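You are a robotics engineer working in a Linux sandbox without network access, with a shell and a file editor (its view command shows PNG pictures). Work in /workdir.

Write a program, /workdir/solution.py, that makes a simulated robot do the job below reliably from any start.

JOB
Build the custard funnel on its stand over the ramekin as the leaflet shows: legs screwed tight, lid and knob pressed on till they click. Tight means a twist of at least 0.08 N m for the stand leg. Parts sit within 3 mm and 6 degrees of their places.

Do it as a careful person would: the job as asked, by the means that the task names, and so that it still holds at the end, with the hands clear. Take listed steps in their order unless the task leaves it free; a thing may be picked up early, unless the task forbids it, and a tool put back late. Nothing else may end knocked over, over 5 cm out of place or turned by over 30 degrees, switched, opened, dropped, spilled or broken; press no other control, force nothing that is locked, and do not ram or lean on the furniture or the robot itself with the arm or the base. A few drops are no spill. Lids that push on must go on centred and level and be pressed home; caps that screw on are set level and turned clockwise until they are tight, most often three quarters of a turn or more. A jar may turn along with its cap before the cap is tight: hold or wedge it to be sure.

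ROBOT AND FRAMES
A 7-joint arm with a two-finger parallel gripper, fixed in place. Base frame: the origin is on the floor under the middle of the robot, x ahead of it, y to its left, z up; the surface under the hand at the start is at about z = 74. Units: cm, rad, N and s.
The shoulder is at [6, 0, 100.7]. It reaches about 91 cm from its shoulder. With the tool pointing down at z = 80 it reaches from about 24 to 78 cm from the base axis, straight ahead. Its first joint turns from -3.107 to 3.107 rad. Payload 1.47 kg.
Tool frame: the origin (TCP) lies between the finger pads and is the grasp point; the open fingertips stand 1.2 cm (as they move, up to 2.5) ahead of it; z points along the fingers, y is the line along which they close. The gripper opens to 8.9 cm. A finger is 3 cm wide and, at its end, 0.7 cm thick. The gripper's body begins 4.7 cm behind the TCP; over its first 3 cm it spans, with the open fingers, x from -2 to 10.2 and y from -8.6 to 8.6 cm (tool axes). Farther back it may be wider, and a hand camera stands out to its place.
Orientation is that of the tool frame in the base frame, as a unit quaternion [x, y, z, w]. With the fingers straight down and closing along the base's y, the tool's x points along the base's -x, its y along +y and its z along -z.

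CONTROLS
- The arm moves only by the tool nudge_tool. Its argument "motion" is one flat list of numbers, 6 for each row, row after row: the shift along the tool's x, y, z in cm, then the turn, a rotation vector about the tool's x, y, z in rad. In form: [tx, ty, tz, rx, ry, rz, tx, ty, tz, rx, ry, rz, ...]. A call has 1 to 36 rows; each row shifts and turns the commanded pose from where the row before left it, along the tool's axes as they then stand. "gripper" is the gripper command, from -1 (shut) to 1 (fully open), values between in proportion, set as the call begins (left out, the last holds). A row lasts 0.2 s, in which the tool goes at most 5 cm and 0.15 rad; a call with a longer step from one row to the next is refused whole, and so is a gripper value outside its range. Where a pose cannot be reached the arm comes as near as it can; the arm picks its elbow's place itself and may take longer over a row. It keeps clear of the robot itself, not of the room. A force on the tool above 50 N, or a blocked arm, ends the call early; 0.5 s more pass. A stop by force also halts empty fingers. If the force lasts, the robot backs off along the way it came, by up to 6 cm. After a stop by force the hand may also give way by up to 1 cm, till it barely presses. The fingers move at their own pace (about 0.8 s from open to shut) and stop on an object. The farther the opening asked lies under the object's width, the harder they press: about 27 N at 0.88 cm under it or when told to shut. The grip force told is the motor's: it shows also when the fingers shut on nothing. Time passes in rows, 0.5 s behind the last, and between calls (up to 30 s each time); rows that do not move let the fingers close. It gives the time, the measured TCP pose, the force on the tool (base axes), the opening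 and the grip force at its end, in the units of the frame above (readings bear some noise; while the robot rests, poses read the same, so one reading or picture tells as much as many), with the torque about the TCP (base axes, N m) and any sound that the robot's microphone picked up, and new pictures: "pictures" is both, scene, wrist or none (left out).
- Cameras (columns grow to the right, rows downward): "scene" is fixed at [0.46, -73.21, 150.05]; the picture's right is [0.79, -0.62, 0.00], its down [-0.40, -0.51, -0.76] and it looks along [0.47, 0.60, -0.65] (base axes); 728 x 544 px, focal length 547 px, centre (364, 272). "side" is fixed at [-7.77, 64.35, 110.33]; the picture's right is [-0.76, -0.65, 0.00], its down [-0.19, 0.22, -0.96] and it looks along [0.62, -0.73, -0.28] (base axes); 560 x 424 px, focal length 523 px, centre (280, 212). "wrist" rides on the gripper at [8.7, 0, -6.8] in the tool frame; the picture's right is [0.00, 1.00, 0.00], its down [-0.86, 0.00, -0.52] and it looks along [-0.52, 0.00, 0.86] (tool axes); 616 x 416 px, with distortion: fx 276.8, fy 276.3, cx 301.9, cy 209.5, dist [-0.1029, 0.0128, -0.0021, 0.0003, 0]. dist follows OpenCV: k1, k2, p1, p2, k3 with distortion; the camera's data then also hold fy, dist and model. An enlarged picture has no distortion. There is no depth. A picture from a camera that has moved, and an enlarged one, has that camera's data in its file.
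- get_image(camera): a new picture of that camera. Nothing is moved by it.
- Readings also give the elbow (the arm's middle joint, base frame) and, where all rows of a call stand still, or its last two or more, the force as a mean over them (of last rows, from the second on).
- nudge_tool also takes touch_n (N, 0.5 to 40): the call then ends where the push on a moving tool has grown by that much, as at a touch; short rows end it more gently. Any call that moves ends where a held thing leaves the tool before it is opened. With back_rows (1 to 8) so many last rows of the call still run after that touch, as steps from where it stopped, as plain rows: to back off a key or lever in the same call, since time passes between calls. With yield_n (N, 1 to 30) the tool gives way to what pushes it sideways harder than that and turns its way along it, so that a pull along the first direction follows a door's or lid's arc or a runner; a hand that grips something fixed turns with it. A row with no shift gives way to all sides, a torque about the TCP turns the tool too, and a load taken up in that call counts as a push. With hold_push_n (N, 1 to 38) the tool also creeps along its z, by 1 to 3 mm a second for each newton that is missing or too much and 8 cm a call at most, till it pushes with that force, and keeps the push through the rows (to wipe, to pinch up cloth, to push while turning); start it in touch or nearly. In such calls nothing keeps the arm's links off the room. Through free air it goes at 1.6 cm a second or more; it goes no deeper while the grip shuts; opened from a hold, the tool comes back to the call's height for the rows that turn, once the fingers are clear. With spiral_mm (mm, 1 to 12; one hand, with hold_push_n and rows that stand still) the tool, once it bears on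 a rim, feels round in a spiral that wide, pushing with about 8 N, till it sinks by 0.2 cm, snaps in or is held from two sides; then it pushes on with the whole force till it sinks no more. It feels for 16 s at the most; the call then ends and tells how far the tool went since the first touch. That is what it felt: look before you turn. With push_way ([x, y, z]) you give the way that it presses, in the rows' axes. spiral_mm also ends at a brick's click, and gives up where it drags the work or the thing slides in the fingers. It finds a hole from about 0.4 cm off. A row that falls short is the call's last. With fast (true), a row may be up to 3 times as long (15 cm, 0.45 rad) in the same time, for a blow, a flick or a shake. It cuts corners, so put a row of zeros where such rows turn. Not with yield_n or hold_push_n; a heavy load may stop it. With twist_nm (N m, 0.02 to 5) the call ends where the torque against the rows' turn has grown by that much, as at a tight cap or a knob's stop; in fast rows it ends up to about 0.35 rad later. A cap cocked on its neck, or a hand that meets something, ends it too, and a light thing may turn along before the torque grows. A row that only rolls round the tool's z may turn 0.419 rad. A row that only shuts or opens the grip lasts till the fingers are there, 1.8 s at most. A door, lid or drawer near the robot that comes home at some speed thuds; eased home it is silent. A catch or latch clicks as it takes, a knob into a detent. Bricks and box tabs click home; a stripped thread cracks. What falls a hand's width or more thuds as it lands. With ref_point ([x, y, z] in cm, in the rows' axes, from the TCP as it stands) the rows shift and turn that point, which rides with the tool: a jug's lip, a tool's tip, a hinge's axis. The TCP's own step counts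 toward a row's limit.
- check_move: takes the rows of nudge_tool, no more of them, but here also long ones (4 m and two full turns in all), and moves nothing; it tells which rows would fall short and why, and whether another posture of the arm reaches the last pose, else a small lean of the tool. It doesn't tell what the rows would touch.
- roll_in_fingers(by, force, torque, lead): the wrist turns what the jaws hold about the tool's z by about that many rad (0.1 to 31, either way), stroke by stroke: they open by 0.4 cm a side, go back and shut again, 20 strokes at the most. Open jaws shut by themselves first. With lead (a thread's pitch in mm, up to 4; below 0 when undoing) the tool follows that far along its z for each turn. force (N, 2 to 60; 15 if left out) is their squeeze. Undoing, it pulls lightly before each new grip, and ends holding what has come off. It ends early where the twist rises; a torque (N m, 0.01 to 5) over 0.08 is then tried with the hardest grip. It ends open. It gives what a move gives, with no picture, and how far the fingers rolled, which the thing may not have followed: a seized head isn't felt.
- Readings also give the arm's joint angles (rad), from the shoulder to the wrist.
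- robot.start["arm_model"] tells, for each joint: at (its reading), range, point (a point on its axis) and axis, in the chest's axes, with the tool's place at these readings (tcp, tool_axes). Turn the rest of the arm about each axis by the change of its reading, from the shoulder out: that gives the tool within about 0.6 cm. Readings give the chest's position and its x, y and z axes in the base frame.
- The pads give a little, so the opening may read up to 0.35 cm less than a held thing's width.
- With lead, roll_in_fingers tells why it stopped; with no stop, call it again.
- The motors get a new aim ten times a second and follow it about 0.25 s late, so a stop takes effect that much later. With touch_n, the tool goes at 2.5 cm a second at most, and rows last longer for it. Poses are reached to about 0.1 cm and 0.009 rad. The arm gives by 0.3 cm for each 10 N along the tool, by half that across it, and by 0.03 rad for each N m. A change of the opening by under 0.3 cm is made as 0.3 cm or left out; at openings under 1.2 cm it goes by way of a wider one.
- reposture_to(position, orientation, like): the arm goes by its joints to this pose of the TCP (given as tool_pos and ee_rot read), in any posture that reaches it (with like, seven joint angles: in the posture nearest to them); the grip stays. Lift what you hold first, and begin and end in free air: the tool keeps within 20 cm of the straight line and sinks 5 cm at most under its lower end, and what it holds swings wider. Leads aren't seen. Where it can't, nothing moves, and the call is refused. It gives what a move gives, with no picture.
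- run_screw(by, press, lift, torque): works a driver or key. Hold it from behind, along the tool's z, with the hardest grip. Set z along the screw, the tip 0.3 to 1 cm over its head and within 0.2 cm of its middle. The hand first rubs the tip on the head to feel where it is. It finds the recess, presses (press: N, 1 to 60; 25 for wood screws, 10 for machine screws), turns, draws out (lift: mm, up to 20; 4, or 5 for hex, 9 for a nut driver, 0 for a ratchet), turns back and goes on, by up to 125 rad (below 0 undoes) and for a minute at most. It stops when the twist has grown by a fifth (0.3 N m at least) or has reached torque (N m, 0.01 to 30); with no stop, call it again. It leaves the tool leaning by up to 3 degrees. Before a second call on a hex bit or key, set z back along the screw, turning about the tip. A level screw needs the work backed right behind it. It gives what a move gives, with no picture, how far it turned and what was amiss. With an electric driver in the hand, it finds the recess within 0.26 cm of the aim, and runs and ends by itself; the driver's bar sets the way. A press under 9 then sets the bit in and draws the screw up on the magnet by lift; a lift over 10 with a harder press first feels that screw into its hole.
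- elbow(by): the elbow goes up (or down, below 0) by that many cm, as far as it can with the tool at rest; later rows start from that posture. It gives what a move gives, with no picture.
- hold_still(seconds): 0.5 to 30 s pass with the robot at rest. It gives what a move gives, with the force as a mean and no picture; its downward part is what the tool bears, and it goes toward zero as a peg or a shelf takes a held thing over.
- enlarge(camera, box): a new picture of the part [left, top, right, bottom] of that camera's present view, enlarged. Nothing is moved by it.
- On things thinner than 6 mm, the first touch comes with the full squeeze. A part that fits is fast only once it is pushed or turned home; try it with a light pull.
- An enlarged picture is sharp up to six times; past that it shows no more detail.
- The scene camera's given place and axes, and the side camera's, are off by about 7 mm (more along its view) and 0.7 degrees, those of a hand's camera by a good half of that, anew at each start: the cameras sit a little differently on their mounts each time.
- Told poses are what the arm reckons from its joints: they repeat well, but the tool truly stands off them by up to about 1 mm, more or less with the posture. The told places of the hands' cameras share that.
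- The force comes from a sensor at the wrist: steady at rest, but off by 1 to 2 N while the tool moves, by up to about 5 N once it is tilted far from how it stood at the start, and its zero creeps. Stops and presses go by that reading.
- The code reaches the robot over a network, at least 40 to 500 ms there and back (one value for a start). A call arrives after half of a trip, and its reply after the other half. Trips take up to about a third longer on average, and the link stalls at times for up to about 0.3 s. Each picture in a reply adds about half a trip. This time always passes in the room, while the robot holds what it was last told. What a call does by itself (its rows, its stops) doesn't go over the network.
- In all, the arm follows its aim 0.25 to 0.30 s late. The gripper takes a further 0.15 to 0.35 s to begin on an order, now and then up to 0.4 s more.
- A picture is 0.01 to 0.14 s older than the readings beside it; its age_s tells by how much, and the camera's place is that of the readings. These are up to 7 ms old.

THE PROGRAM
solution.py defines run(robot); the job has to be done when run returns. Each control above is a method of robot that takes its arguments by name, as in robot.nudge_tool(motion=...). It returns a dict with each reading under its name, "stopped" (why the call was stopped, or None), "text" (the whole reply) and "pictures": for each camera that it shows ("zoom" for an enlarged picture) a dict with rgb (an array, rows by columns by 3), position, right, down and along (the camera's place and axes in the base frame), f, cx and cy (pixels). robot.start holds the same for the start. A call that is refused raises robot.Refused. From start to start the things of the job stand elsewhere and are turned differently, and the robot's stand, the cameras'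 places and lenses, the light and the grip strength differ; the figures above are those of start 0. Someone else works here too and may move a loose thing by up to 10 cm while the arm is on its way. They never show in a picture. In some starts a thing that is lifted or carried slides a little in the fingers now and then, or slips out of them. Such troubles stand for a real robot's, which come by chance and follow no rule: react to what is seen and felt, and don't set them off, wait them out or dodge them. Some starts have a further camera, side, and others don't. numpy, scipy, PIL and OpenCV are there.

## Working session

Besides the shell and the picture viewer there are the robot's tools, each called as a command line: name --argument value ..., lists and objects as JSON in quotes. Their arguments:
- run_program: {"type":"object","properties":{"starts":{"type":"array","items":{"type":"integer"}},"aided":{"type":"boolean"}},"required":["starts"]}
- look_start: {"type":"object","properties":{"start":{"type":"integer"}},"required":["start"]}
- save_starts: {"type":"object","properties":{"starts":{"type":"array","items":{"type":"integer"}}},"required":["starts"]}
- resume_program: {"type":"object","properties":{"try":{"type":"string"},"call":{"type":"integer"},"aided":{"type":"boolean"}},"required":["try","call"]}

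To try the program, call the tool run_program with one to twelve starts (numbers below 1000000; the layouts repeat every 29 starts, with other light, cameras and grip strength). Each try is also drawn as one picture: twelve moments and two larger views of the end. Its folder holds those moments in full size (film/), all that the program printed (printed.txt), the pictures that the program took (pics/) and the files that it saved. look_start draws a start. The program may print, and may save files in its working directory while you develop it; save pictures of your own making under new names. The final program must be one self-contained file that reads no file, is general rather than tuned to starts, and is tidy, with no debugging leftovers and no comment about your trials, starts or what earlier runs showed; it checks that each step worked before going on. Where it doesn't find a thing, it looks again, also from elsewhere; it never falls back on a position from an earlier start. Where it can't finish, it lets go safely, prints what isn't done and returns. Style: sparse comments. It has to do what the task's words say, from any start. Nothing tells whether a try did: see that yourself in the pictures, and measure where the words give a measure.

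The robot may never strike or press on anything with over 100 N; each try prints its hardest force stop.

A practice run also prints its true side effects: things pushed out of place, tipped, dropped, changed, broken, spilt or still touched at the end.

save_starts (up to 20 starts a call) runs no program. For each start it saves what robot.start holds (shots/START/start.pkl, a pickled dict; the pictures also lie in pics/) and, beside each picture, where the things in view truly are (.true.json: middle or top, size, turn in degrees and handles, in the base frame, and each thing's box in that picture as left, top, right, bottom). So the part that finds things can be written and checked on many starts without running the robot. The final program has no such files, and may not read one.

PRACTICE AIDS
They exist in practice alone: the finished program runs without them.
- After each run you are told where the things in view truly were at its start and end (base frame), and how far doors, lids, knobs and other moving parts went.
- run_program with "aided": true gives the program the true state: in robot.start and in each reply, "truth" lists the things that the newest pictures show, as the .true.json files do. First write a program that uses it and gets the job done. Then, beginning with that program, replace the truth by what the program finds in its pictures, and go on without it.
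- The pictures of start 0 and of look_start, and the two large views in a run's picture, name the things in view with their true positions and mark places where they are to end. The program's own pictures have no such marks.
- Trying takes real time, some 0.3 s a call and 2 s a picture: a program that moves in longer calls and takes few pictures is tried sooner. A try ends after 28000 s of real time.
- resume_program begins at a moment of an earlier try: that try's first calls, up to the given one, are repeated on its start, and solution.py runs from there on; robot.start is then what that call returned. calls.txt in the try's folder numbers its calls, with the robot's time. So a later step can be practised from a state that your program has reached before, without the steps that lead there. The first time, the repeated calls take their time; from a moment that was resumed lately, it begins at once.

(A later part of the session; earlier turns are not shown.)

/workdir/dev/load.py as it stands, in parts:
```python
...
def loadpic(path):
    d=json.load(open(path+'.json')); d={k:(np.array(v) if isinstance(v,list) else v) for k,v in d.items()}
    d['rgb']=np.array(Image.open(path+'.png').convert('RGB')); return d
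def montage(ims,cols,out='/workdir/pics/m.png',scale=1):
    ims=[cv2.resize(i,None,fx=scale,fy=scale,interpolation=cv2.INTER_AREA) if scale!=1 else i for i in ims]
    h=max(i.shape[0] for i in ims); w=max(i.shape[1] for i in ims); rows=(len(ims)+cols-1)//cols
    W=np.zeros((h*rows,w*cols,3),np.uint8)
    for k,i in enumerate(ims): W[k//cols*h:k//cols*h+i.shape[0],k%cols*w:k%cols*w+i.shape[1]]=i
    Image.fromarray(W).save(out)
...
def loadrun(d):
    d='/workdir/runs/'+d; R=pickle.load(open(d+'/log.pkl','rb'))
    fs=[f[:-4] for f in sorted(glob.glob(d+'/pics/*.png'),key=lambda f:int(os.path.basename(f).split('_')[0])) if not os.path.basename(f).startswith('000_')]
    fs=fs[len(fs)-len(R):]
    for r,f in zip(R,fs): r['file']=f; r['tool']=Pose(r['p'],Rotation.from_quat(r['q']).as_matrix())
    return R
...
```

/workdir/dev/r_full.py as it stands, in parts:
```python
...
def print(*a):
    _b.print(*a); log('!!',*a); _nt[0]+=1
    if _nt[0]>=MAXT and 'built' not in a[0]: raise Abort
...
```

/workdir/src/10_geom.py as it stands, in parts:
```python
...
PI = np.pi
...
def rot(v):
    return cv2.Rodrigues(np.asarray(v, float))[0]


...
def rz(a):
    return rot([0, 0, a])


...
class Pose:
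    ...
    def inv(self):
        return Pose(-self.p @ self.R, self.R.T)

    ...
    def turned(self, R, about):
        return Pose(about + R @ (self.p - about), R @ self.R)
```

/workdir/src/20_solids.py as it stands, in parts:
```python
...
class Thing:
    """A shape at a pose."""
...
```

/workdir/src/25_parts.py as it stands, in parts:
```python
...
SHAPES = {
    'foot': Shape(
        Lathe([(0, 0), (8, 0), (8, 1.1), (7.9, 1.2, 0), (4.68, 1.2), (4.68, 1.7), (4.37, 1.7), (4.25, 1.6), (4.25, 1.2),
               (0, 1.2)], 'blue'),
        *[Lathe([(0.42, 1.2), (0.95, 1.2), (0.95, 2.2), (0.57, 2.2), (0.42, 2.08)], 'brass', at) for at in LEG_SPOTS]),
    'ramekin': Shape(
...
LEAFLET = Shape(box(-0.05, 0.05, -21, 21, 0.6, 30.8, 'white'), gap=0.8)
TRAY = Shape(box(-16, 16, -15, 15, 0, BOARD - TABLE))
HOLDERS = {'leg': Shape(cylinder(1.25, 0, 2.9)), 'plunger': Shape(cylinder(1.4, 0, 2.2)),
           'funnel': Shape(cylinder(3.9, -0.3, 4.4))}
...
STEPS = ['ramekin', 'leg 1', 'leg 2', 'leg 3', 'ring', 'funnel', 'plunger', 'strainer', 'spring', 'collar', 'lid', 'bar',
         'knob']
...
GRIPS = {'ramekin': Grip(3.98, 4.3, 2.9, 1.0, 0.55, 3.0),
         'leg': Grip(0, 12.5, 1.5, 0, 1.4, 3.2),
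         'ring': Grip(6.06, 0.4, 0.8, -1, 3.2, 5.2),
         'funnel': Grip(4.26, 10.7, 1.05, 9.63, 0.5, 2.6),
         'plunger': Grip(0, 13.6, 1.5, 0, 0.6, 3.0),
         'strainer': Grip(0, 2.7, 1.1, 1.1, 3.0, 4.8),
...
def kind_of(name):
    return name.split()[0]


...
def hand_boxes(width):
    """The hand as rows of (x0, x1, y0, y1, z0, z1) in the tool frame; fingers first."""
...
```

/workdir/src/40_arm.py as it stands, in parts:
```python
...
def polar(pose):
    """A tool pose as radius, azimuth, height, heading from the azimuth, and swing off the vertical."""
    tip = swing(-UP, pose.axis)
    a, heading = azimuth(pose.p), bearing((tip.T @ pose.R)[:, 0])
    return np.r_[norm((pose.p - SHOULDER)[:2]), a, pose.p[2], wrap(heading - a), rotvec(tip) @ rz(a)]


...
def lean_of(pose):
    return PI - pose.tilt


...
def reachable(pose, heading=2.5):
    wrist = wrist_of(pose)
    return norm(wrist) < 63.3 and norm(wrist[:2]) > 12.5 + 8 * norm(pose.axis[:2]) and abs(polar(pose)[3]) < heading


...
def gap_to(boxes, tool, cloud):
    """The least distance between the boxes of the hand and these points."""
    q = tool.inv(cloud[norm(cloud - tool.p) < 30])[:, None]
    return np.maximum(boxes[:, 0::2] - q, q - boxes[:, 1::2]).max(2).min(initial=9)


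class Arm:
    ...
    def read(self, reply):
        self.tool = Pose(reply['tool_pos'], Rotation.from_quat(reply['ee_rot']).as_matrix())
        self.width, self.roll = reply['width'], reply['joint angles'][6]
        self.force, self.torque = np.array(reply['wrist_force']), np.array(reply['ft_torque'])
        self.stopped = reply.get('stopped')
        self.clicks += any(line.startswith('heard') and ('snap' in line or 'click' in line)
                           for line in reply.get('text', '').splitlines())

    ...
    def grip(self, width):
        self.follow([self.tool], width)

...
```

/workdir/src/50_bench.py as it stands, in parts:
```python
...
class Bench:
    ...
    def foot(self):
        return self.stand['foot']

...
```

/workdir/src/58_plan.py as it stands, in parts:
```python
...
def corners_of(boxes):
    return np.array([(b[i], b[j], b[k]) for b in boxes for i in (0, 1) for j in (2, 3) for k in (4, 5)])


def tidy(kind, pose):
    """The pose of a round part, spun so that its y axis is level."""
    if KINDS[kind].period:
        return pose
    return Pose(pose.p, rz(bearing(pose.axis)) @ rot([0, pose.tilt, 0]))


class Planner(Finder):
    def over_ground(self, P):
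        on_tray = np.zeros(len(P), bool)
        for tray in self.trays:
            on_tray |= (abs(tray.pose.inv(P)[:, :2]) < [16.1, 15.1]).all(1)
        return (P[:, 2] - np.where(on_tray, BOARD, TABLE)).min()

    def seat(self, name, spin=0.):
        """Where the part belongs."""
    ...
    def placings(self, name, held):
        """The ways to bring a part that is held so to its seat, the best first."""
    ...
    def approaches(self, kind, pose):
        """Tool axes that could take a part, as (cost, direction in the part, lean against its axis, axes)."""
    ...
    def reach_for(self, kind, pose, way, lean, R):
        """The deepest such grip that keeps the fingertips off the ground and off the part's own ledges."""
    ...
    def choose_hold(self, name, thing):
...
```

```bash
cd /workdir && cat src/58_plan.py src/60_job.py
```

```text
# ---------------------------------------------------------------- choosing grips

ROUND = np.arange(16) * PI / 8
Hold = namedtuple('Hold', 'cost tool opening contact')
Placing = namedtuple('Placing', 'cost spin lift stroke')


def corners_of(boxes):
    return np.array([(b[i], b[j], b[k]) for b in boxes for i in (0, 1) for j in (2, 3) for k in (4, 5)])


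def tidy(kind, pose):
    """The pose of a round part, spun so that its y axis is level."""
    if KINDS[kind].period:
        return pose
    return Pose(pose.p, rz(bearing(pose.axis)) @ rot([0, pose.tilt, 0]))


class Planner(Finder):
    def over_ground(self, P):
        on_tray = np.zeros(len(P), bool)
        for tray in self.trays:
            on_tray |= (abs(tray.pose.inv(P)[:, :2]) < [16.1, 15.1]).all(1)
        return (P[:, 2] - np.where(on_tray, BOARD, TABLE)).min()

    def seat(self, name, spin=0.):
        """Where the part belongs."""
        kind, foot = kind_of(name), self.foot.pose
        if kind == 'leg':
            p = foot(LEG_SPOTS[int(name[-1]) - 1])
        else:
            p = self.stand.get('funnel', self.stand[self.anchor]).middle
        return Pose(at_height(p, TABLE + KINDS[kind].seat), rz(foot.yaw + spin))

    def spins(self, kind):
        if kind == 'bar':
            ahead = (self.leaflet.pose.yaw if self.leaflet else azimuth(self.foot.middle)) - self.foot.pose.yaw
            return min(THIRDS, key=lambda a: abs(wrap(a - ahead, PI))) + np.array([-PI / 2, PI / 2])
        return THIRDS if kind == 'ring' else ROUND

    def placings(self, name, held):
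        """The ways to bring a part that is held so to its seat, the best first."""
        kind = kind_of(name)
        spec, grip, found = KINDS[kind], GRIPS[kind], []
        stand = np.concatenate([t.cloud for t in self.stand.values()])
        others = np.concatenate([t.cloud for t in self.obstacles(name) if t not in self.stand.values()] or [stand[:0]])
        boxes = np.r_[hand_boxes(grip.width)[:8], hand_boxes(grip.opening)]
        for spin in self.spins(kind):
            tool = self.seat(name, spin) @ held.inv
            if reachable(tool) and reachable(tool.shifted((spec.entry - spec.seat + 1.5) * UP)):
                for lift in np.arange(0, spec.drop + 0.01, 0.2):
                    gap = gap_to(boxes, tool.shifted(lift * UP), stand)
                    if gap > 0.04:
                        room = gap_to(boxes, tool.shifted(lift * UP), others)
                        cost = 0.1 * abs(polar(tool)[3]) + 0.3 * lift + max(0, 1 - gap) + max(0, 2.5 - room)
                        if room > 0.6:
                            found.append((Placing(cost, spin, lift, 0), polar(tool)[3]))
                        break
        if kind == 'leg':
            headings = np.array([h for _, h in found])
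            for i, (placing, heading) in enumerate(found):
                stroke = 0
                while (abs(headings - (heading - stroke - PI / 8)) < 0.15).any():
                    stroke += PI / 8
                found[i] = placing._replace(cost=1.5 - 0.3 * stroke, stroke=stroke), heading
        return sorted(placing for placing, _ in found)

    def approaches(self, kind, pose):
        """Tool axes that could take a part, as (cost, direction in the part, lean against its axis, axes)."""
        grip = GRIPS[kind]
        for way in {'leg': np.arange(6) * PI / 3, 'ring': THIRDS, 'bar': (-PI / 2, PI / 2)}.get(kind, ROUND):
            for side in (1, -1) if grip.radius else (1,):
                for lean in np.arange(-0.9, 1.3, 0.1):
                    R = pose.R @ attitude(way + side * PI / 2, lean)
                    tool = Pose(pose(grip.height * UP), R)
                    if abs(R[2, 1]) < 0.25 and lean_of(tool) < 1.05:
                        cost = 2 * lean ** 2 + 0.7 * abs(lean) + 2 * lean_of(tool) ** 2 + 0.1 * abs(polar(tool)[3])
                        yield cost + 0.2 * (R[2, 0] < -0.15), way, lean, R

    def reach_for(self, kind, pose, way, lean, R):
        """The deepest such grip that keeps the fingertips off the ground and off the part's own ledges."""
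        grip = GRIPS[kind]
        spot = pose(grip.radius * radial(way) + grip.height * UP)
        low = np.clip(-2.5 * lean, -1, 1) if pose.tilt < 0.5 else np.clip(-2.5 * R[2, 0], -1.2, 1.2)
        tips = corners_of(np.r_[hand_boxes(grip.width)[[0, 4]], hand_boxes(grip.width + 1.2)[[0, 4]]])
        for share in np.arange(1, 0.2, -0.07):
            contact = np.array([low, 0, fingertip(grip.width) - share * grip.depth])
            tool = Pose(spot - R @ contact, R)
            if self.over_ground(tool(tips)) > 0.12 and pose.inv(tool(tips))[:, 2].min() > grip.floor - 0.01:
                return share, tool, contact
        return 0, tool, contact

    def choose_hold(self, name, thing):
        kind = kind_of(name)
        grip, pose = GRIPS[kind], tidy(kind, thing.pose)
        near = [t.cloud for t in self.obstacles(name) if t not in self.trays and t is not self.holders.get(name)]
        best, placed = None, {}
        for cost, way, lean, R in sorted(self.approaches(kind, pose), key=lambda a: a[0]):
            if best and cost + min(placed.values()) - 0.2 > best.cost:
                break
            share, tool, contact = self.reach_for(kind, pose, way, lean, R)
            body = hand_boxes(grip.opening)[[2, 3, 6, 7, 8, 9, 10, 11]]
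            if not (share and reachable(tool) and reachable(tool.shifted(5 * UP))
                    and self.over_ground(tool(corners_of(body))) > 0.6 and gap_to(body, tool, thing.cloud) > 0.2):
                continue
            for opening in (grip.opening, grip.width + 1.0):
                boxes = hand_boxes(opening)
                gaps = np.array([min(gap_to(boxes, tool.shifted(h * UP), P) for h in (0, 4)) for P in near])
                total = cost + 1.2 * (1 - share) + 0.3 * (opening < grip.opening) + (np.maximum(0, 1 - gaps) ** 2).sum()
                if gaps.min() < -0.15 or best and total > best.cost:
                    continue
                held = tool.inv @ pose
                key = (round(lean, 1), round(held.p[1]), round(share, 1))
                if key not in placed:
                    placed[key] = min([p.cost for p in self.placings(name, held)], default=np.inf)
                if total + placed[key] < (best.cost if best else np.inf):
                    best = Hold(total + placed[key], tool, opening, contact)
        if not best:
            raise Trouble('there is no way to take it')
        return best
# ---------------------------------------------------------------- the job

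PRESSED = ('lid', 'knob')
TIGHT = 0.15


class Builder(Planner):
    def __init__(self, robot):
        super().__init__(robot)
        self.contact, self.fast = None, set()

    def holds(self, name):
        width = GRIPS[kind_of(name)].width
        return 0.6 * width < self.arm.width < width + 0.45

    def fetch(self, name):
        arm, thing = self.arm, self.locate(name)
        hold = self.choose_hold(name, thing)
        over = thing.cloud[:, 2].max() + 1.5 - hold.tool(corners_of(hand_boxes(hold.opening)))[:, 2].min()
        self.travel(hold.tool.shifted(over * UP), hold.opening)
        rating, seen = settle(thing, [self.shoot([thing], 0.8)], [0.1, 0.1, 0.01, 0, 0, 0], 0.2, self.covers(thing))
        if rating < SURE:
            raise Trouble('it is no longer where it was')
        tool = hold.tool.shifted(seen.middle - thing.middle)
        if not arm.follow([tool.shifted(h * UP) for h in np.linspace(over, 0, int(over / 0.3) + 2)], touch_n=4):
            raise Trouble('the fingers met something')
        arm.grip(0)
        if not self.holds(name):
            raise Trouble('the fingers missed it')
        slip = (arm.tool.inv @ tool)(hold.contact) - hold.contact
        self.held, self.contact = seen.moved(arm.tool.inv).moved(Pose(-slip * EY)), hold.contact
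        del self.loose[name]
        arm.rise(0.3)
        if not (arm.follow([tool.shifted(h * UP) for h in np.r_[0.5:1.5:0.15, 1.7:5.3:0.5]], touch_n=6) and self.holds(name)):
            self.let_go(name)
            raise Trouble('it did not come up')

    def check_grip(self, name):
        """Measures how the part sits in the fingers by now."""
        arm = self.arm
        if not self.holds(name):
            raise Trouble('it slipped out of the fingers')
        thing, frame = self.held.moved(arm.tool), arm.tool @ Pose(self.contact)
        shots = [arm.shoot([thing], 0.8)]
        rating, thing = settle(thing, shots, [0.06, 0.05, 0.08, 0.03, 0.03, 0.03], 0.25, frame=frame)
        if rating < SURE:
            raise Trouble('it is not to be made out in the fingers')
        self.held = thing.moved(arm.tool.inv)

    def tool_at(self, name, spin, height):
        """The tool's pose with the held part that far over its seat, and in line with the rod where there is one."""
        spec, seat = KINDS[kind_of(name)], self.seat(name, spin)
        if 'plunger' in self.stand:
            aside = at_height(self.stand['plunger'].pose(14.9 * UP) - seat.p, 0)
            seat = seat.shifted(aside * np.clip(height / (spec.entry - spec.seat - 1), 0, 1))
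        return seat.shifted(height * UP) @ self.held.pose.inv

    def line_up(self, name, attempt):
        """Brings the held part over its place, with the stand in sight."""
        spec = KINDS[kind_of(name)]
        options = self.placings(name, self.held.pose)
        if not options:
            raise Trouble('its place is out of reach')
        placing = options[min(attempt, len(options) - 1)]
        low = spec.entry - spec.seat + 1
        high = max(t.cloud[:, 2].max() for t in self.stand.values()) + 2 - TABLE - spec.seat
        for height in (high, low) if high > low + 3 else (low,):
            self.travel(self.tool_at(name, placing.spin, height))
            if not self.track_stand([self.shoot([self.stand[self.anchor]], 1)]):
                self.search_stand()
                raise Trouble('the stand has been moved')
        self.check_grip(name)
        return placing

    def lower(self, name, placing):
        """Feels the part down to its seat, or as far as the fingers can go; where it sticks, tries round about."""
        arm, spec = self.arm, KINDS[kind_of(name)]
        height, end = spec.entry - spec.seat, placing.lift or -0.5
        arm.line(self.tool_at(name, placing.spin, height))
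        for k in range(13):
            aside = 0.1 * np.sqrt(k) * radial(2.4 * k)
            arm.follow([self.tool_at(name, placing.spin, h).shifted(aside)
                        for h in np.linspace(height, end, int((height - end) / 0.13) + 2)], touch_n=3)
            height = self.held.moved(arm.tool).pose.p[2] - TABLE - spec.seat
            if not self.holds(name):
                raise Trouble('it slipped out of the fingers')
            if height < placing.lift + spec.slack:
                return
            height += 0.45
            arm.rise(0.45)
        raise Trouble('it does not go down')

    def let_go(self, name):
        self.loose[name], self.held = self.held.moved(self.arm.tool), None
        self.arm.grip(GRIPS[kind_of(name)].opening)

    def deliver(self, name, attempt):
        arm, kind = self.arm, kind_of(name)
        placing = self.line_up(name, attempt)
        clicks = arm.clicks
        self.lower(name, placing)
        if kind == 'leg':
            self.start_thread(placing.stroke)
        if kind in PRESSED and not placing.lift:
            arm.line(arm.tool.shifted(-2 * UP), 0.08, touch_n=25)
        if kind in PRESSED and arm.clicks > clicks:
            self.fast.add(name)
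        self.let_go(name)

    # ---- fastening

    def turn(self, about, by, step, twist):
        """Turns clockwise about an upright axis, pushing down; True if that much more twist ended it."""
        arm = self.arm
        arm.follow([arm.tool.turned(rz(-a), about) for a in np.linspace(0, by, int(by / step) + 2)[1:]],
                   push_way=(-arm.tool.R[2]).tolist(), hold_push_n=4, twist_nm=twist)
        return 'torque' in (arm.stopped or '')

    def start_thread(self, stroke):
        arm = self.arm
        self.turn(self.held.moved(arm.tool).pose(12 * UP), stroke, 0.14, 0.08)
        arm.rise(0.25)
        if arm.rise(0.9, stride=0.06, touch_n=4):
            raise Trouble('the thread did not take')

    def tighten(self, slack):
        arm = self.arm
        for _ in range(4):
            if not self.turn(arm.tool.p, 0.25, 0.015, max(0.04, TIGHT - (slack - arm.torque[2]))):
                return False
            if arm.torque[2] < slack + 0.015:
                return True

    def screw(self, name):
        """Turns a leg whose thread has taken, stroke by stroke, till it is tight."""
        arm = self.arm
        top = at_height(self.loose[name].pose(12 * UP), TABLE + 15.2)
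        for _ in range(9):
            flat = self.loose[name].pose.yaw + PI / 2 - azimuth(top)
            heading = 2.65 - (2.65 - flat) % (PI / 3)
            tool = Pose(top, attitude(azimuth(top) + heading))
            if norm(arm.tool.p - top) > 2.5:
                self.travel(tool.shifted(6 * UP), GRIPS['leg'].opening)
            else:
                if lean_of(arm.tool) > 0.04:
                    arm.line(Pose(top, attitude(azimuth(top) + polar(arm.tool)[3])))
                arm.spin(polar(arm.tool)[3] - heading)
            if not arm.line(tool, 0.4, touch_n=5):
                raise Trouble('the fingers met something')
            slack = arm.torque[2]
            arm.grip(0)
            if not self.holds(name):
                raise Trouble('it is not between the fingers')
            self.held = self.loose[name].moved(arm.tool.inv)
            if self.turn(arm.tool.p, min(4.85, heading + 2.4), 0.14, 0.05) and self.tighten(slack):
                self.fast.add(name)
            self.let_go(name)
            if name in self.fast:
                return
        raise Trouble('it does not get tight')

    def press(self, name):
        """Presses a part that sits on the rod home with the fingertips."""
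        arm, thing, clicks = self.arm, self.loose[name], self.arm.clicks
        width, top = (4.4, 0.95) if name == 'lid' else (0, 3.0)
        tool = Pose(thing.pose(top * UP) + fingertip(width) * UP, attitude(azimuth(thing.middle)))
        self.travel(tool.shifted(6 * UP), width)
        arm.line(tool.shifted(0.5 * UP), 0.4, touch_n=4)
        arm.line(tool.shifted(-2 * UP), 0.08, touch_n=32)
        if arm.clicks > clicks:
            self.fast.add(name)

    # ---- checking

    def inspect(self, name):
        """Looks at the part on the stand; how far over its seat it sits, or None if it is not on there."""
        kind, let_go = kind_of(name), self.loose[name]
        seated = Thing(let_go.shape, self.seat(name, let_go.pose.yaw - self.foot.pose.yaw))
        self.loose[name] = seated
        self.arm.rise(4)
        if kind == 'spring':
            shots = self.look_at([seated], attitude(azimuth(seated.middle), 0.29), 1, 0.17)
        else:
            shots = self.look_at([seated, self.stand[self.anchor]], self.facing(seated), 1)
        if kind != 'spring' and not self.track_stand(shots, 0.5):
            del self.loose[name]
            self.search_stand()
            self.loose[name] = Thing(seated.shape, self.seat(name, let_go.pose.yaw - self.foot.pose.yaw))
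            raise Trouble('the stand has been moved')
        for other, spread in (('funnel', [0.1, 0.1, 0, 0, 0, 0]), ('plunger', [0.05, 0.05, 0, 0.02, 0.02, 0])):
            if other in self.stand:
                thing = self.stand[other]
                rating, thing = settle(thing, shots, spread, 0.25, self.covers(thing), Pose(thing.pose.p))
                if rating > SURE:
                    self.stand[other] = thing
        covers, seat = self.covers(seated), self.seat(name, let_go.pose.yaw - self.foot.pose.yaw)
        home, high = (settle(Thing(seated.shape, pose), shots, [0.2, 0.2, 0.2, 0.04, 0.04, 0.05], 0.3, covers)
                      for pose in (seat, let_go.pose))
        rating, thing = high if high[0] > home[0] + 0.1 else home
        if rating < SURE:
            return None
        self.loose[name] = thing
        aside = norm((thing.middle - seat.p)[:2]) > (0.6 if 'plunger' in self.stand or kind == 'plunger' else 0.28)
        turned = kind == 'bar' and abs(wrap(thing.pose.yaw - self.foot.pose.yaw - self.spins(kind)[0], PI)) > 0.08
        return None if aside or turned or thing.pose.tilt > 0.09 else thing.pose.p[2] - seat.p[2]

    def back_off(self, name):
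        """After a trouble: notes a lost part, and gets the hand into free air."""
        arm = self.arm
        if self.held and not self.holds(name):
            self.let_go(name)
            last = self.loose[name]
            self.loose[name] = Thing(last.shape, stance(last.shape, BOARD).shifted(at_height(last.middle, 0)))
        if not self.held and arm.width < GRIPS[kind_of(name)].opening - 0.3:
            arm.grip(GRIPS[kind_of(name)].opening)
        arm.rise(np.clip(108 - arm.tool.p[2], 0, 9), stride=1.5)

    def mount(self, name):
        kind, placed, tries = kind_of(name), False, 0
        for _ in range(9):
            try:
                if not placed:
                    if not self.held:
                        self.fetch(name)
                    tries += 1
                    self.deliver(name, tries - 1)
                    placed = True
                    if kind == 'leg':
                        self.screw(name)
                height = self.inspect(name)
                if height is None or height > KINDS[kind].slack:
                    placed = name in self.fast
                    raise Trouble('it is not in its place')
                if name in self.fast or kind not in (*PRESSED, 'leg'):
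                    self.stand[name] = self.loose.pop(name)
                    return
                (self.screw if kind == 'leg' else self.press)(name)
            except Trouble as trouble:
                print(f'{name}: {trouble}')
                self.back_off(name)
        raise Trouble(f'the {name} could not be fitted')

    def withdraw(self):
        arm = self.arm
        arm.line(within_reach(Pose(at_height(arm.tool.p, max(arm.tool.p[2], 110)), arm.tool.R)), width=8.9)


def run(robot):
    builder = Builder(robot)
    try:
        builder.survey()
        for name in STEPS:
            builder.mount(name)
        print('The funnel is built.')
    except (Trouble, robot.Refused) as trouble:
        print(f'Stopped: {trouble}. Not done:', ', '.join(name for name in STEPS if name not in builder.stand))
    builder.withdraw()
```

```bash
cd /workdir && cat dev/hook.py dev/r_full.py dev/resume.py dev/x1.py dev/x2.py dev/o.sh dev/sub.py dev/load.py dev/t_plan.py build.py
```

```text
# ---- dev harness
import pickle as _pk, builtins as _b, time as _time, traceback as _tb
np.set_printoptions(precision=2,suppress=True,linewidth=220)
_out=open('out.txt','w')
def log(*a): _b.print(*a,file=_out,flush=True)
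class Spy:
    def __init__(s,robot,n=0):
        s.r=robot; s.start=robot.start; s.Refused=robot.Refused; s.n=n; s.rec=[]; s.last=robot.start; s.tag=''; s.T={}; s.see(robot.start)
    def see(s,d):
        new={}
        for t in d.get('truth') or []: new.setdefault(t['name'],[]).append(t)
        s.T.update(new)
    def __getattr__(s,name):
        def call(**k):
            d=getattr(s.r,name)(**k); s.n+=1; s.see(d)
            if 'tool_pos' in d: s.last=d
            for cam,p in (d.get('pictures') or {}).items():
                p['id']=f'{s.n:03d}_{cam}'
                s.rec.append(dict(id=p['id'],tag=s.tag,p=s.last['tool_pos'],q=s.last['ee_rot'],w=s.last['width'],truth=d.get('truth'),cam=k.get('camera')))
            if name not in('get_image','enlarge'):
                extra=[l for l in d['text'].split('\n') if l.split(':')[0] not in ('clock','tool_pos','ee_rot','wrist_force','ft_torque','width','grasp_force','joint angles','elbow','chest position','chest axes',"joints allow a turn about the tool's z of")]
                o={a:b for a,b in k.items() if a!='motion'}
                log(f"  #{s.n} t{d.get('clock')} n{len(k.get('motion',[]))//6}",o or '',np.array(d.get('tool_pos',0)),'F',np.array(d.get('wrist_force',0)),'Mz',d.get('ft_torque',[0]*3)[2],'w',d.get('width'),'j',np.array(d.get('joint angles',[0]*7))[[2,4,5,6]],extra or '')
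            return d
        return call
    def save(s): _pk.dump(s.rec,open('log.pkl','wb'))
# ---- dev: traced run
_N={'stand foot':'foot','orange ramekin':'ramekin','stand ring':'ring','steel funnel':'funnel','plunger':'plunger','strainer disc':'strainer','coil spring':'spring','spring collar':'collar','finger bar':'bar','stand leg':'leg','funnel lid':'lid','plunger knob':'knob'}
_R={v:k for k,v in _N.items()}
_spy=None
_nt=[0]; MAXT=4
class Abort(BaseException): pass
def print(*a):
    _b.print(*a); log('!!',*a); _nt[0]+=1
    if _nt[0]>=MAXT and 'built' not in a[0]: raise Abort
def _kind(t): return next((k for k,s in SHAPES.items() if s is t.shape),None)
def _err(t):
    k=_kind(t); T=_spy.T.get(_R.get(k))
    if not T: return ''
    m=t.middle+(t.pose.R@[0.93,0,0]*0 if k=='ring' else 0)
    u=min(T,key=lambda u:norm(np.array(u['centre'])-m)); c=np.array(u['centre'])
    if k=='ring': c=c-0.93*radial(np.radians(u['yaw']+90))
    return 'err %s tilt %.1f/%s'%(m-c,np.degrees(t.pose.tilt),u['tilt'])
_settle=settle
def settle(thing,*a,**k):
    r,t=_settle(thing,*a,**k); log('     settle',_kind(t),'%.2f'%r,t.middle,'by',t.middle-thing.middle,_err(t)); return r,t
def _trace(cls,name,show=lambda s,r:''):
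    f=getattr(cls,name)
    def g(s,*a,**k):
        t0=_time.process_time(); old=_spy.tag; _spy.tag=name+' '+(a[0] if a and isinstance(a[0],str) else '')
        if name in('mount',): log('==',name,a[0],'call',_spy.n); _save(s,a[0])
        try: r=f(s,*a,**k)
        finally: _spy.tag=old
        log('   >',name,*[x for x in a if isinstance(x,(str,float,int))],show(s,r),'cpu %.1f'%(_time.process_time()-t0)); return r
    setattr(cls,name,g)
def _state(s):
    P=lambda t:(t.pose.p.round(4).tolist(),rotvec(t.pose.R).round(6).tolist())
    return dict(fix=(s.arm.fix.p.tolist(),rotvec(s.arm.fix.R).tolist()),loose={n:P(t) for n,t in s.loose.items()},stand={n:P(t) for n,t in s.stand.items()},
        holders={n:P(t) for n,t in s.holders.items()},trays=[P(t) for t in s.trays],leaflet=s.leaflet and P(s.leaflet),n=_spy.n)
_states={}
def _save(s,name): _states[name]=_state(s); _pk.dump(_states,open('states.pkl','wb'))
def _load(s,d):
    Q=lambda p:Pose(p[0],rot(p[1]))
    s.arm.fix=Q(d['fix']); s.trays=[Thing(TRAY,Q(p)) for p in d['trays']]; s.leaflet=d['leaflet'] and Thing(LEAFLET,Q(d['leaflet']))
    s.loose={n:Thing(SHAPES[kind_of(n)],Q(p)) for n,p in d['loose'].items()}; s.stand={n:Thing(SHAPES[kind_of(n)],Q(p)) for n,p in d['stand'].items()}
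    s.holders={n:Thing(HOLDERS[kind_of(n)],Q(p)) for n,p in d['holders'].items()}
for _n in ('mount','fetch','examine','check_grip','lower','screw','start_thread','press','search_stand','look_around','sweep','calibrate'): _trace(Builder,_n)
_trace(Builder,'inspect',lambda s,r:r)
_trace(Builder,'line_up',lambda s,r:np.array(r))
_trace(Builder,'survey',lambda s,r:'fix %s %s '%(s.arm.fix.p,np.degrees(rotvec(s.arm.fix.R)))+' '.join('%s %s'%(n,t.middle) for n,t in s.loose.items() if n in('lid','ramekin','strainer','knob','spring')))
_trace(Builder,'choose_hold',lambda s,r:'cost %.2f lean %.2f head %.2f open %.1f contact %s'%(r.cost,lean_of(r.tool),polar(r.tool)[3],r.opening,r.contact))
_rate=rate; _last=[0]
def rate(*a,**k): _last[0]=_rate(*a,**k); return _last[0]
_trace(Builder,'track_stand',lambda s,r:'%s %.2f %s %.1f %s'%(r,_last[0],s.stand[s.anchor].middle,np.degrees(s.stand[s.anchor].pose.yaw),_err(s.stand[s.anchor])))
_run=run; RESUME=None; ONLY=None
def run(robot):
    global _spy,STEPS
    _spy=Spy(robot,RESUME['n'] if RESUME else 0)
    if RESUME:
        Builder.survey=lambda s:_load(s,RESUME); STEPS=[n for n in STEPS if n not in RESUME['stand']]
    if ONLY: STEPS=[n for n in STEPS if n in ONLY]
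    try: _run(_spy)
    except Abort: pass
    except Exception: log(_tb.format_exc()); _b.print('CRASH')
    finally: _spy.save()
import sys,pickle,subprocess
run,name=sys.argv[1],sys.argv[2]
d=pickle.load(open(f'/workdir/runs/{run}/states.pkl','rb'))[name]
calls=[l for l in open(f'/workdir/runs/{run}/calls.txt')]
open('/tmp/res.py','w').write('RESUME=%r\n'%d+('ONLY=%r\n'%sys.argv[3].split(',') if len(sys.argv)>3 else ''))
subprocess.run(['python3','build.py','dev/hook.py','dev/r_full.py','/tmp/res.py'])
print('my n',d['n'],'lines',len(calls))
def run(robot):
    global _spy
    _spy=Spy(robot,0); b=Builder(_spy); _load(b,RESUME); arm=b.arm; name='strainer'
    try:
        arm.rise(3,width=8.9); b.stand['funnel']=b.stand['funnel'].moved(Pose([0,0.1,0]))
        b.mount('plunger'); b.fetch(name); pl=b.line_up(name,0); spin=pl.spin
        E=[]
        for k in range(10):
            g=b.tool_at(name,spin,9+0.3*(k%2)); arm.line(g); E.append(np.r_[arm.tool.p-g.p,rotvec(arm.tool.R@g.R.T)*10])
        log('noise',np.array(E))
        p=arm.tool; arm.rows(np.zeros((3,6)),hold_push_n=2); log('creep',arm.tool.p-p.p)
        for off in ([.25,0,0],[0,.25,0],[-.2,-.2,0],[0.1,-0.4,0]):
            arm.line(b.tool_at(name,spin,6)); arm.line(b.tool_at(name,spin,4.6).shifted(off))
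            f0,t0=arm.force,arm.torque
            arm.follow([b.tool_at(name,spin,h).shifted(off) for h in np.arange(4.5,3,-0.1)],touch_n=3)
            log('off',off,b.held.moved(arm.tool).pose.p-b.seat(name).p)
            arm.rows([np.r_[-0.15*arm.tool.R[2],0,0,0],*np.zeros((2,6))]); F,T=arm.force-f0,arm.torque-t0
            log('F',F,'T',T,'r',100*np.array([-T[1],T[0]])/F[2])
            arm.rows(np.zeros((3,6)),hold_push_n=5,spiral_mm=5,push_way=(-arm.tool.R[2]).tolist())
            log('after',b.held.moved(arm.tool).pose.p-b.seat(name).p)
            arm.line(b.tool_at(name,spin,9.7),1.0); b.track_stand([b.shoot([b.stand['ring']],1)]); b.check_grip(name)
        for n in STEPS[7:]: b.mount(n)
    except Abort: pass
    except Exception: log(_tb.format_exc())
    _spy.save()
def run(robot):
    global _spy
    _spy=Spy(robot,0); b=Builder(_spy); arm=b.arm
    try:
        b.survey()
        for name in ('spring','knob'):
            if b.loose[name].pose.tilt>0.5 or name=='spring':
                t=b.locate(name); log('AXIS',t.pose.axis,t.middle); _save(b,name)
    except Abort: pass
    except Exception: log(_tb.format_exc())
    _spy.save()
#!/bin/bash
# compact log view: o.sh RUN from to
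sed -n "${2:-1},${3:-\$}p" /workdir/runs/$1/out.txt | sed -E "s/ j \[[^]]*\]//; s/'push_way': \[[^]]*\], //; s/; the commanded pose.*//; s/the force on the tool changed by as much as was asked/touch/; s/'gripper': (-?[0-9]\.[0-9]{1,2})[0-9]*/g\1/; s/ +/ /g; s/\[ /[/g; s/ \]/]/g" | cut -c1-${W:-190}
def sub(f,*pairs):
    p='/workdir/'+f; s=open(p).read()
    for a,b in zip(pairs[::2],pairs[1::2]):
        assert s.count(a)>=1,(f,a)
        s=s.replace(a,b)
    open(p,'w').write(s)
import sys, glob, json, pickle, os
for _f in sorted(glob.glob('/workdir/src/*.py')):
    exec(compile(open(_f).read(),_f,'exec'))
np.set_printoptions(precision=3,suppress=True,linewidth=200)
from PIL import Image
def loadpic(path):
    d=json.load(open(path+'.json')); d={k:(np.array(v) if isinstance(v,list) else v) for k,v in d.items()}
    d['rgb']=np.array(Image.open(path+'.png').convert('RGB')); return d
def montage(ims,cols,out='/workdir/pics/m.png',scale=1):
    ims=[cv2.resize(i,None,fx=scale,fy=scale,interpolation=cv2.INTER_AREA) if scale!=1 else i for i in ims]
    h=max(i.shape[0] for i in ims); w=max(i.shape[1] for i in ims); rows=(len(ims)+cols-1)//cols
    W=np.zeros((h*rows,w*cols,3),np.uint8)
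    for k,i in enumerate(ims): W[k//cols*h:k//cols*h+i.shape[0],k%cols*w:k%cols*w+i.shape[1]]=i
    Image.fromarray(W).save(out)
def draw(shot,things,im=None,col=(0,255,0),covers=(),k=1):
    im=cv2.resize(shot.rgb,None,fx=k,fy=k,interpolation=cv2.INTER_CUBIC) if im is None else im
    if not isinstance(things,list): things=[things]
    for t in things:
        P,T,_=shot.outline([t],covers)
        for u,v in (shot.project(P)+0.5)*k-0.5: cv2.circle(im,(int(round(u*4)),int(round(v*4))),2,col,-1,cv2.LINE_AA,2)
    return im
NAMES={'stand foot':'foot','orange ramekin':'ramekin','stand ring':'ring','steel funnel':'funnel','plunger':'plunger','strainer disc':'strainer','coil spring':'spring','spring collar':'collar','finger bar':'bar','stand leg':'leg','funnel lid':'lid','plunger knob':'knob'}
def tpose(t):
    n=NAMES[t['name']]; y=np.radians(t['yaw']); p=np.array([*t['centre'][:2],t['foot_top_z'][0]])
    if n in('foot','ring'): y+=PI/2
    if n=='ring': p=p-0.93*radial(y)
    return Pose(p,rz(y))
def shot_truth(s):
    T={}
    for f in glob.glob(f'/workdir/shots/{s}/pics/*.true.json'):
        d=json.load(open(f)); d=d if isinstance(d,list) else d.get('things',d)
        for t in d:
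            if not any(np.allclose(u['centre'],t['centre']) for u in T.get(t['name'],[])): T.setdefault(t['name'],[]).append(t)
    return T
def loadrun(d):
    d='/workdir/runs/'+d; R=pickle.load(open(d+'/log.pkl','rb'))
    fs=[f[:-4] for f in sorted(glob.glob(d+'/pics/*.png'),key=lambda f:int(os.path.basename(f).split('_')[0])) if not os.path.basename(f).startswith('000_')]
    fs=fs[len(fs)-len(R):]
    for r,f in zip(R,fs): r['file']=f; r['tool']=Pose(r['p'],Rotation.from_quat(r['q']).as_matrix())
    return R
def recshot(r,fix=Pose()):
    if 'pic' not in r: r['pic']=loadpic(r['file'])
    f=Thing(Shape(*[box(*b) for b in hand_boxes(r['w'])[:9]+0.06*np.array([-1,1]*3)]),r['tool'])
    return Shot(r['pic'],fix,[f]) if r['cam']=='wrist' else Shot(r['pic'])
exec(open('/workdir/dev/load.py').read())
import time
def world(s):
    T=shot_truth(s); b=Planner.__new__(Planner); b.loose={}; b.stand={}; b.holders={}; b.trays=[]; b.held=None; b.leaflet=None
    for n,ts in T.items():
        if 'board' in n: t=ts[0]; b.trays.append(Thing(TRAY,Pose([*t['centre'][:2],TABLE],rz(np.radians(t['yaw']+90)))))
        elif 'leaflet' in n:
            t=ts[0]; y=np.radians(t['yaw']+90); R=rz(y)@rot([0,0.533,0]); b.leaflet=Thing(LEAFLET,Pose(at_height(np.array(t['centre'])-R@[0,0,15.5],TABLE),R))
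        elif n in NAMES:
            k=NAMES[n]
            for i,t in enumerate(ts):
                name=k+(' %d'%(i+1) if k=='leg' else ''); p=tpose(t)
                if t['tilt']>30: p=stance(SHAPES[k],TABLE,np.radians(t['tilt']),np.radians(t['yaw']+LY)).shifted(at_height(t['centre'],0))
                elif t['tilt']>3: p=Pose(at_height(p.p,74.9),p.R)
                (b.stand if k=='foot' else b.loose)[name]=Thing(SHAPES[k],p)
                if k in HOLDERS: b.holders[name]=Thing(HOLDERS[k],p)
    return b
LY=90
for s in map(int,sys.argv[1:]):
    b=world(s); out=[]; t0=time.time()
    for name in STEPS:
        if name not in b.loose: out.append(name+' ?'); spin=0
        else:
            try:
                h=b.choose_hold(name,b.loose[name]); p=b.placings(name,h.tool.inv@b.loose[name].pose)[0]; spin=p.spin
                if lean_of(h.tool)>0.05 or h.cost>1.3 or len(sys.argv)==2: out.append('%s c%.1f l%.1f o%.1f d%.1f lift%.1f st%.1f'%(name,h.cost,lean_of(h.tool),h.opening,fingertip(GRIPS[kind_of(name)].width)-h.contact[2],p.lift,p.stroke))
            except Trouble as e: out.append(name+' FAIL'); spin=0
            del b.loose[name]
        b.stand[name]=Thing(SHAPES[kind_of(name)],b.seat(name,spin))
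    print(s,'%.0fs'%(time.time()-t0),' | '.join(out),flush=True)
import sys,glob
s=''.join(open(f).read() for f in sorted(glob.glob('/workdir/src/*.py'))).rstrip()+'\n'
for f in sys.argv[1:]: s+='\n\n'+open(f).read()
open('/workdir/solution.py','w').write(s); compile(s,'solution.py','exec'); print(len(s.split('\n')),'lines')
```

```bash
cd /workdir && cat > dev/t_state.py <<'EOF'
exec(open('/workdir/dev/load.py').read())
import time
def bench(run,key):
    d=pickle.load(open(f'/workdir/runs/{run}/states.pkl','rb'))[key]
    s=Planner.__new__(Planner); s.held=None
    Q=lambda p:Pose(p[0],rot(p[1]))
    s.trays=[Thing(TRAY,Q(p)) for p in d['trays']]; s.leaflet=d['leaflet'] and Thing(LEAFLET,Q(d['leaflet']))
    s.loose={n:Thing(SHAPES[kind_of(n)],Q(p)) for n,p in d['loose'].items()}; s.stand={n:Thing(SHAPES[kind_of(n)],Q(p)) for n,p in d['stand'].items()}
    s.holders={n:Thing(HOLDERS[kind_of(n)],Q(p)) for n,p in d['holders'].items()}
    return s
def upto(b,last):
    for name in STEPS:
        if name==last: break
        b.loose.pop(name,None); b.stand[name]=Thing(SHAPES[kind_of(name)],b.seat(name,0))
if __name__=='__main__':
  for run,name in (('018_start3','spring'),('018_start8','knob')):
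    b=bench(run,name); upto(b,name); print(b.foot.middle, {n:t.middle for n,t in b.loose.items()},[ (t.middle,np.degrees(t.pose.yaw)) for t in b.trays])
    try:
        h=b.choose_hold(name,b.loose[name]); print(h.cost,lean_of(h.tool),polar(h.tool),h.opening,h.contact); print(b.placings(name,h.tool.inv@tidy(name,b.loose[name].pose))[:2])
    except Trouble as e: print(e)
EOF
python3 dev/t_state.py; ls runs/018_start3/pics | tail -4; ls runs/018_start8/pics | tail -4
python3 - <<'EOF'
exec(open('/workdir/dev/load.py').read())
R=loadrun('018_start3'); S=loadrun('018_start8')
ims=[loadpic(r['file'])['rgb'] for r in (R[-2],R[-1],S[-2],S[-1],R[5],S[2])]
montage(ims,2)
EOF
```

```text
[39.579 -4.355 75.1  ] {'collar': array([ 56.572, -33.737,  76.1  ]), 'bar': array([ 48.161, -31.391,  76.2  ]), 'lid': array([ 51.318, -43.138,  76.1  ]), 'knob': array([ 64.779, -39.955,  75.495]), 'spring': array([ 62.422, -42.465,  74.585])} [(array([ 45.164, -31.268,  74.45 ]), np.float64(-2.3454600301475375)), (array([45.785, 21.789, 74.45 ]), np.float64(1.3345332964187133))]
there is no way to take it
[ 48.644 -10.808  75.1  ] {'knob': array([ 68.787, -48.178,  75.253])} [(array([ 45.056, -40.498,  74.45 ]), np.float64(-2.7802777008723196)), (array([44.808, 18.265, 74.45 ]), np.float64(-1.3344187048596874))]
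3.100314576952843 0.7760731788244297 [78.591 -0.659 77.329  0.622  0.452 -0.631  0.   ] 4.4 [-1.2    0.     1.622]
[Placing(cost=np.float64(0.6937006285569847), spin=np.float64(0.0), lift=np.float64(0.0), stroke=0), Placing(cost=np.float64(0.7724608902437299), spin=np.float64(3.141592653589793), lift=np.float64(0.0), stroke=0)]
031_zoom.json
031_zoom.png
033_zoom.json
033_zoom.png
036_zoom.json
036_zoom.png
038_zoom.json
038_zoom.png
```

View /workdir/pics/m.png

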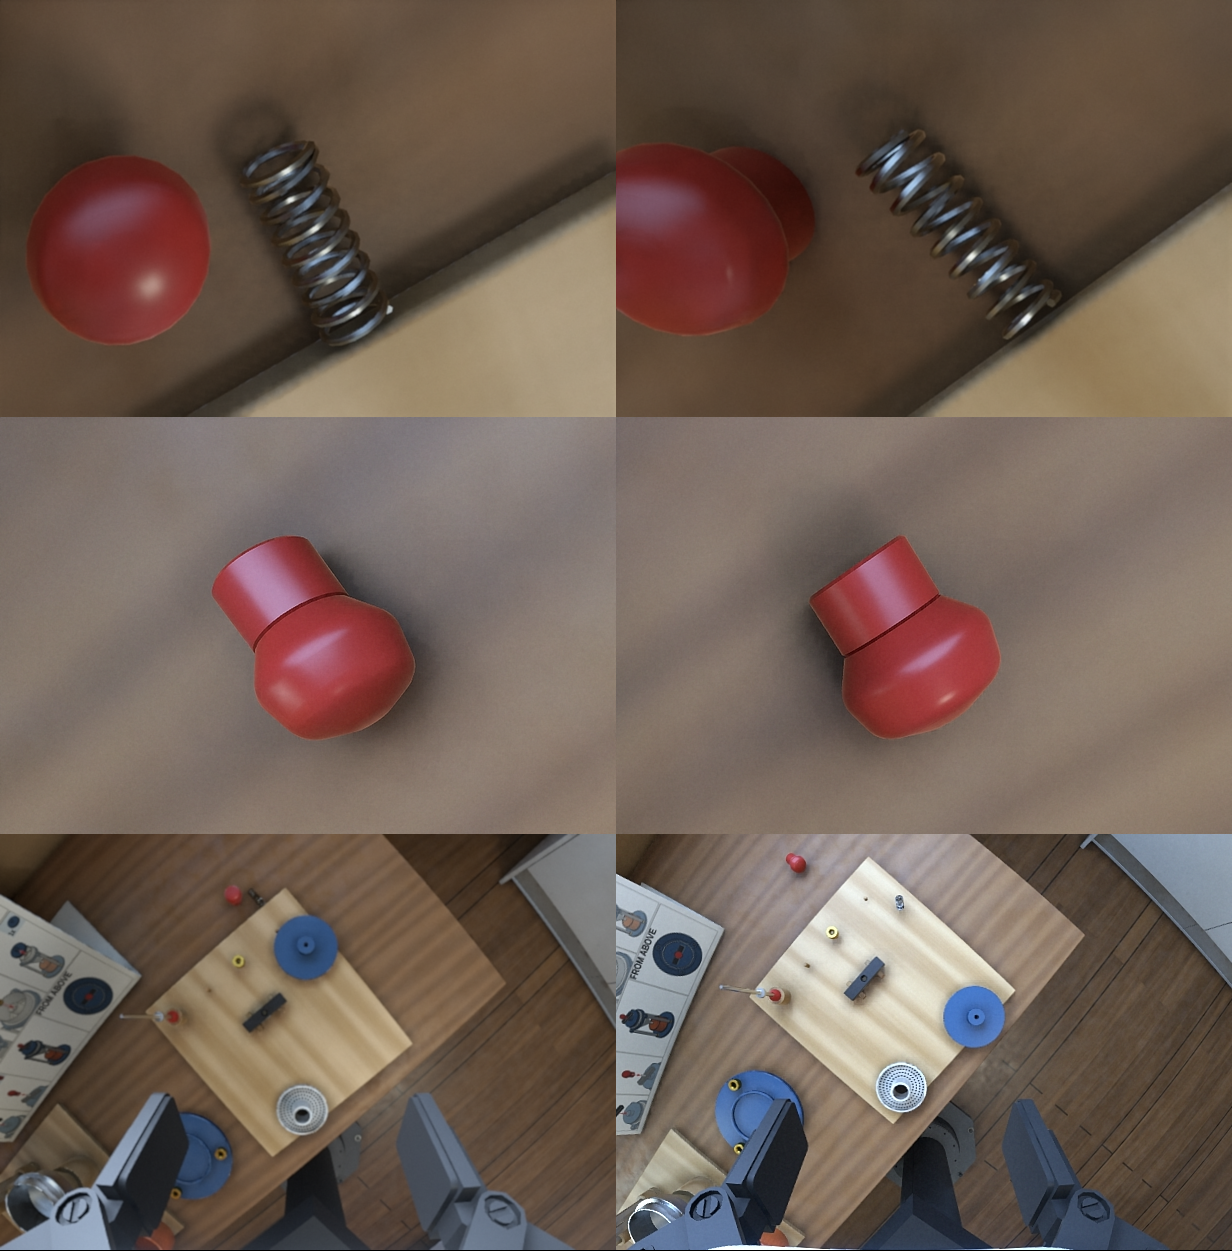

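```bash
cd /workdir && cat > /tmp/t.py <<'EOF'
__name__='x'
exec(open('/workdir/dev/t_state.py').read())
b=bench('018_start3','spring'); upto(b,'spring'); name=kind='spring'
t=b.loose['spring']; t=Thing(t.shape,t.pose.turned(rz(PI),t.middle)); b.loose['spring']=t
try:
    h=b.choose_hold(name,t); print(h.cost,lean_of(h.tool),polar(h.tool),h.opening,h.contact); print(b.placings(name,h.tool.inv@tidy(name,t.pose))[:2])
except Trouble as e: print(e)
pose=tidy(kind,t.pose); grip=GRIPS[kind]
near={n:t.cloud for n,t in b.loose.items() if n!=name}
for cost,way,lean,R in sorted(b.approaches(kind,pose),key=lambda a:a[0])[:14]:
    share,tool,contact=b.reach_for(kind,pose,way,lean,R)
    body = hand_boxes(grip.opening)[[2, 3, 6, 7, 8, 9, 10, 11]]
    print('%.2f way %.2f lean %.1f toolean %.2f share %.2f'%(cost,way,lean,lean_of(tool),share),contact,reachable(tool),'%.2f'%polar(tool)[3],'%.2f'%b.over_ground(tool(corners_of(body))),{n:round(gap_to(hand_boxes(2.2),tool,P),2) for n,P in near.items()},len(b.placings(name,tool.inv@pose)))
EOF
python3 /tmp/t.py
```

```text
7.8395165838809415 0.7003829425228671 [69.696 -0.654 77.043  0.605  0.399 -0.576  0.   ] 2.2 [-1.2    0.     2.226]
[Placing(cost=np.float64(2.0541642911326683), spin=np.float64(3.141592653589793), lift=np.float64(3.8000000000000003), stroke=0), Placing(cost=np.float64(2.078527471775608), spin=np.float64(2.748893571891069), lift=np.float64(3.8000000000000003), stroke=0)]
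3.15 way 1.57 lean -0.7 toolean 0.90 share 0.44 [-1.2    0.     2.226] True 0.61 0.38 {'collar': np.float64(1.66), 'bar': np.float64(3.28), 'lid': np.float64(-1.17), 'knob': np.float64(0.12)} 12
3.18 way 1.57 lean -0.8 toolean 0.80 share 0.44 [-1.2    0.     2.226] True 0.61 1.56 {'collar': np.float64(1.91), 'bar': np.float64(3.56), 'lid': np.float64(-0.58), 'knob': np.float64(0.03)} 12
3.20 way 1.57 lean -0.6 toolean 1.00 share 0.51 [-1.2    0.     2.177] True 0.61 -0.83 {'collar': np.float64(1.48), 'bar': np.float64(2.07), 'lid': np.float64(-1.68), 'knob': np.float64(0.17)} 12
3.29 way 1.57 lean -0.9 toolean 0.70 share 0.44 [-1.2    0.     2.226] True 0.61 2.32 {'collar': np.float64(2.17), 'bar': np.float64(3.56), 'lid': np.float64(0.24), 'knob': np.float64(0.03)} 12
3.55 way 4.71 lean 0.7 toolean 0.90 share 0.44 [1.2   0.    2.226] False -2.53 -3.43 {'collar': np.float64(1.66), 'bar': np.float64(3.28), 'lid': np.float64(-2.54), 'knob': np.float64(0.12)} 8
3.58 way 4.71 lean 0.8 toolean 0.80 share 0.44 [1.2   0.    2.226] False -2.53 -2.26 {'collar': np.float64(1.91), 'bar': np.float64(3.56), 'lid': np.float64(-2.31), 'knob': np.float64(0.03)} 8
3.60 way 4.71 lean 0.6 toolean 1.00 share 0.51 [1.2   0.    2.177] False -2.53 -4.59 {'collar': np.float64(1.48), 'bar': np.float64(2.07), 'lid': np.float64(-2.65), 'knob': np.float64(0.17)} 8
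3.69 way 4.71 lean 0.9 toolean 0.70 share 0.44 [1.2   0.    2.226] False -2.54 -1.07 {'collar': np.float64(2.17), 'bar': np.float64(3.56), 'lid': np.float64(-2.36), 'knob': np.float64(0.03)} 8
3.87 way 4.71 lean 1.0 toolean 0.60 share 0.44 [1.2   0.    2.226] False -2.54 0.12 {'collar': np.float64(2.61), 'bar': np.float64(3.56), 'lid': np.float64(-1.61), 'knob': np.float64(0.03)} 8
4.14 way 4.71 lean 1.1 toolean 0.50 share 0.44 [1.199 0.    2.226] False -2.54 1.31 {'collar': np.float64(3.02), 'bar': np.float64(3.56), 'lid': np.float64(-0.78), 'knob': np.float64(0.03)} 8
4.49 way 4.71 lean 1.2 toolean 0.40 share 0.37 [0.974 0.    2.275] False -2.54 2.45 {'collar': np.float64(3.17), 'bar': np.float64(3.56), 'lid': np.float64(0.08), 'knob': np.float64(0.03)} 8
```

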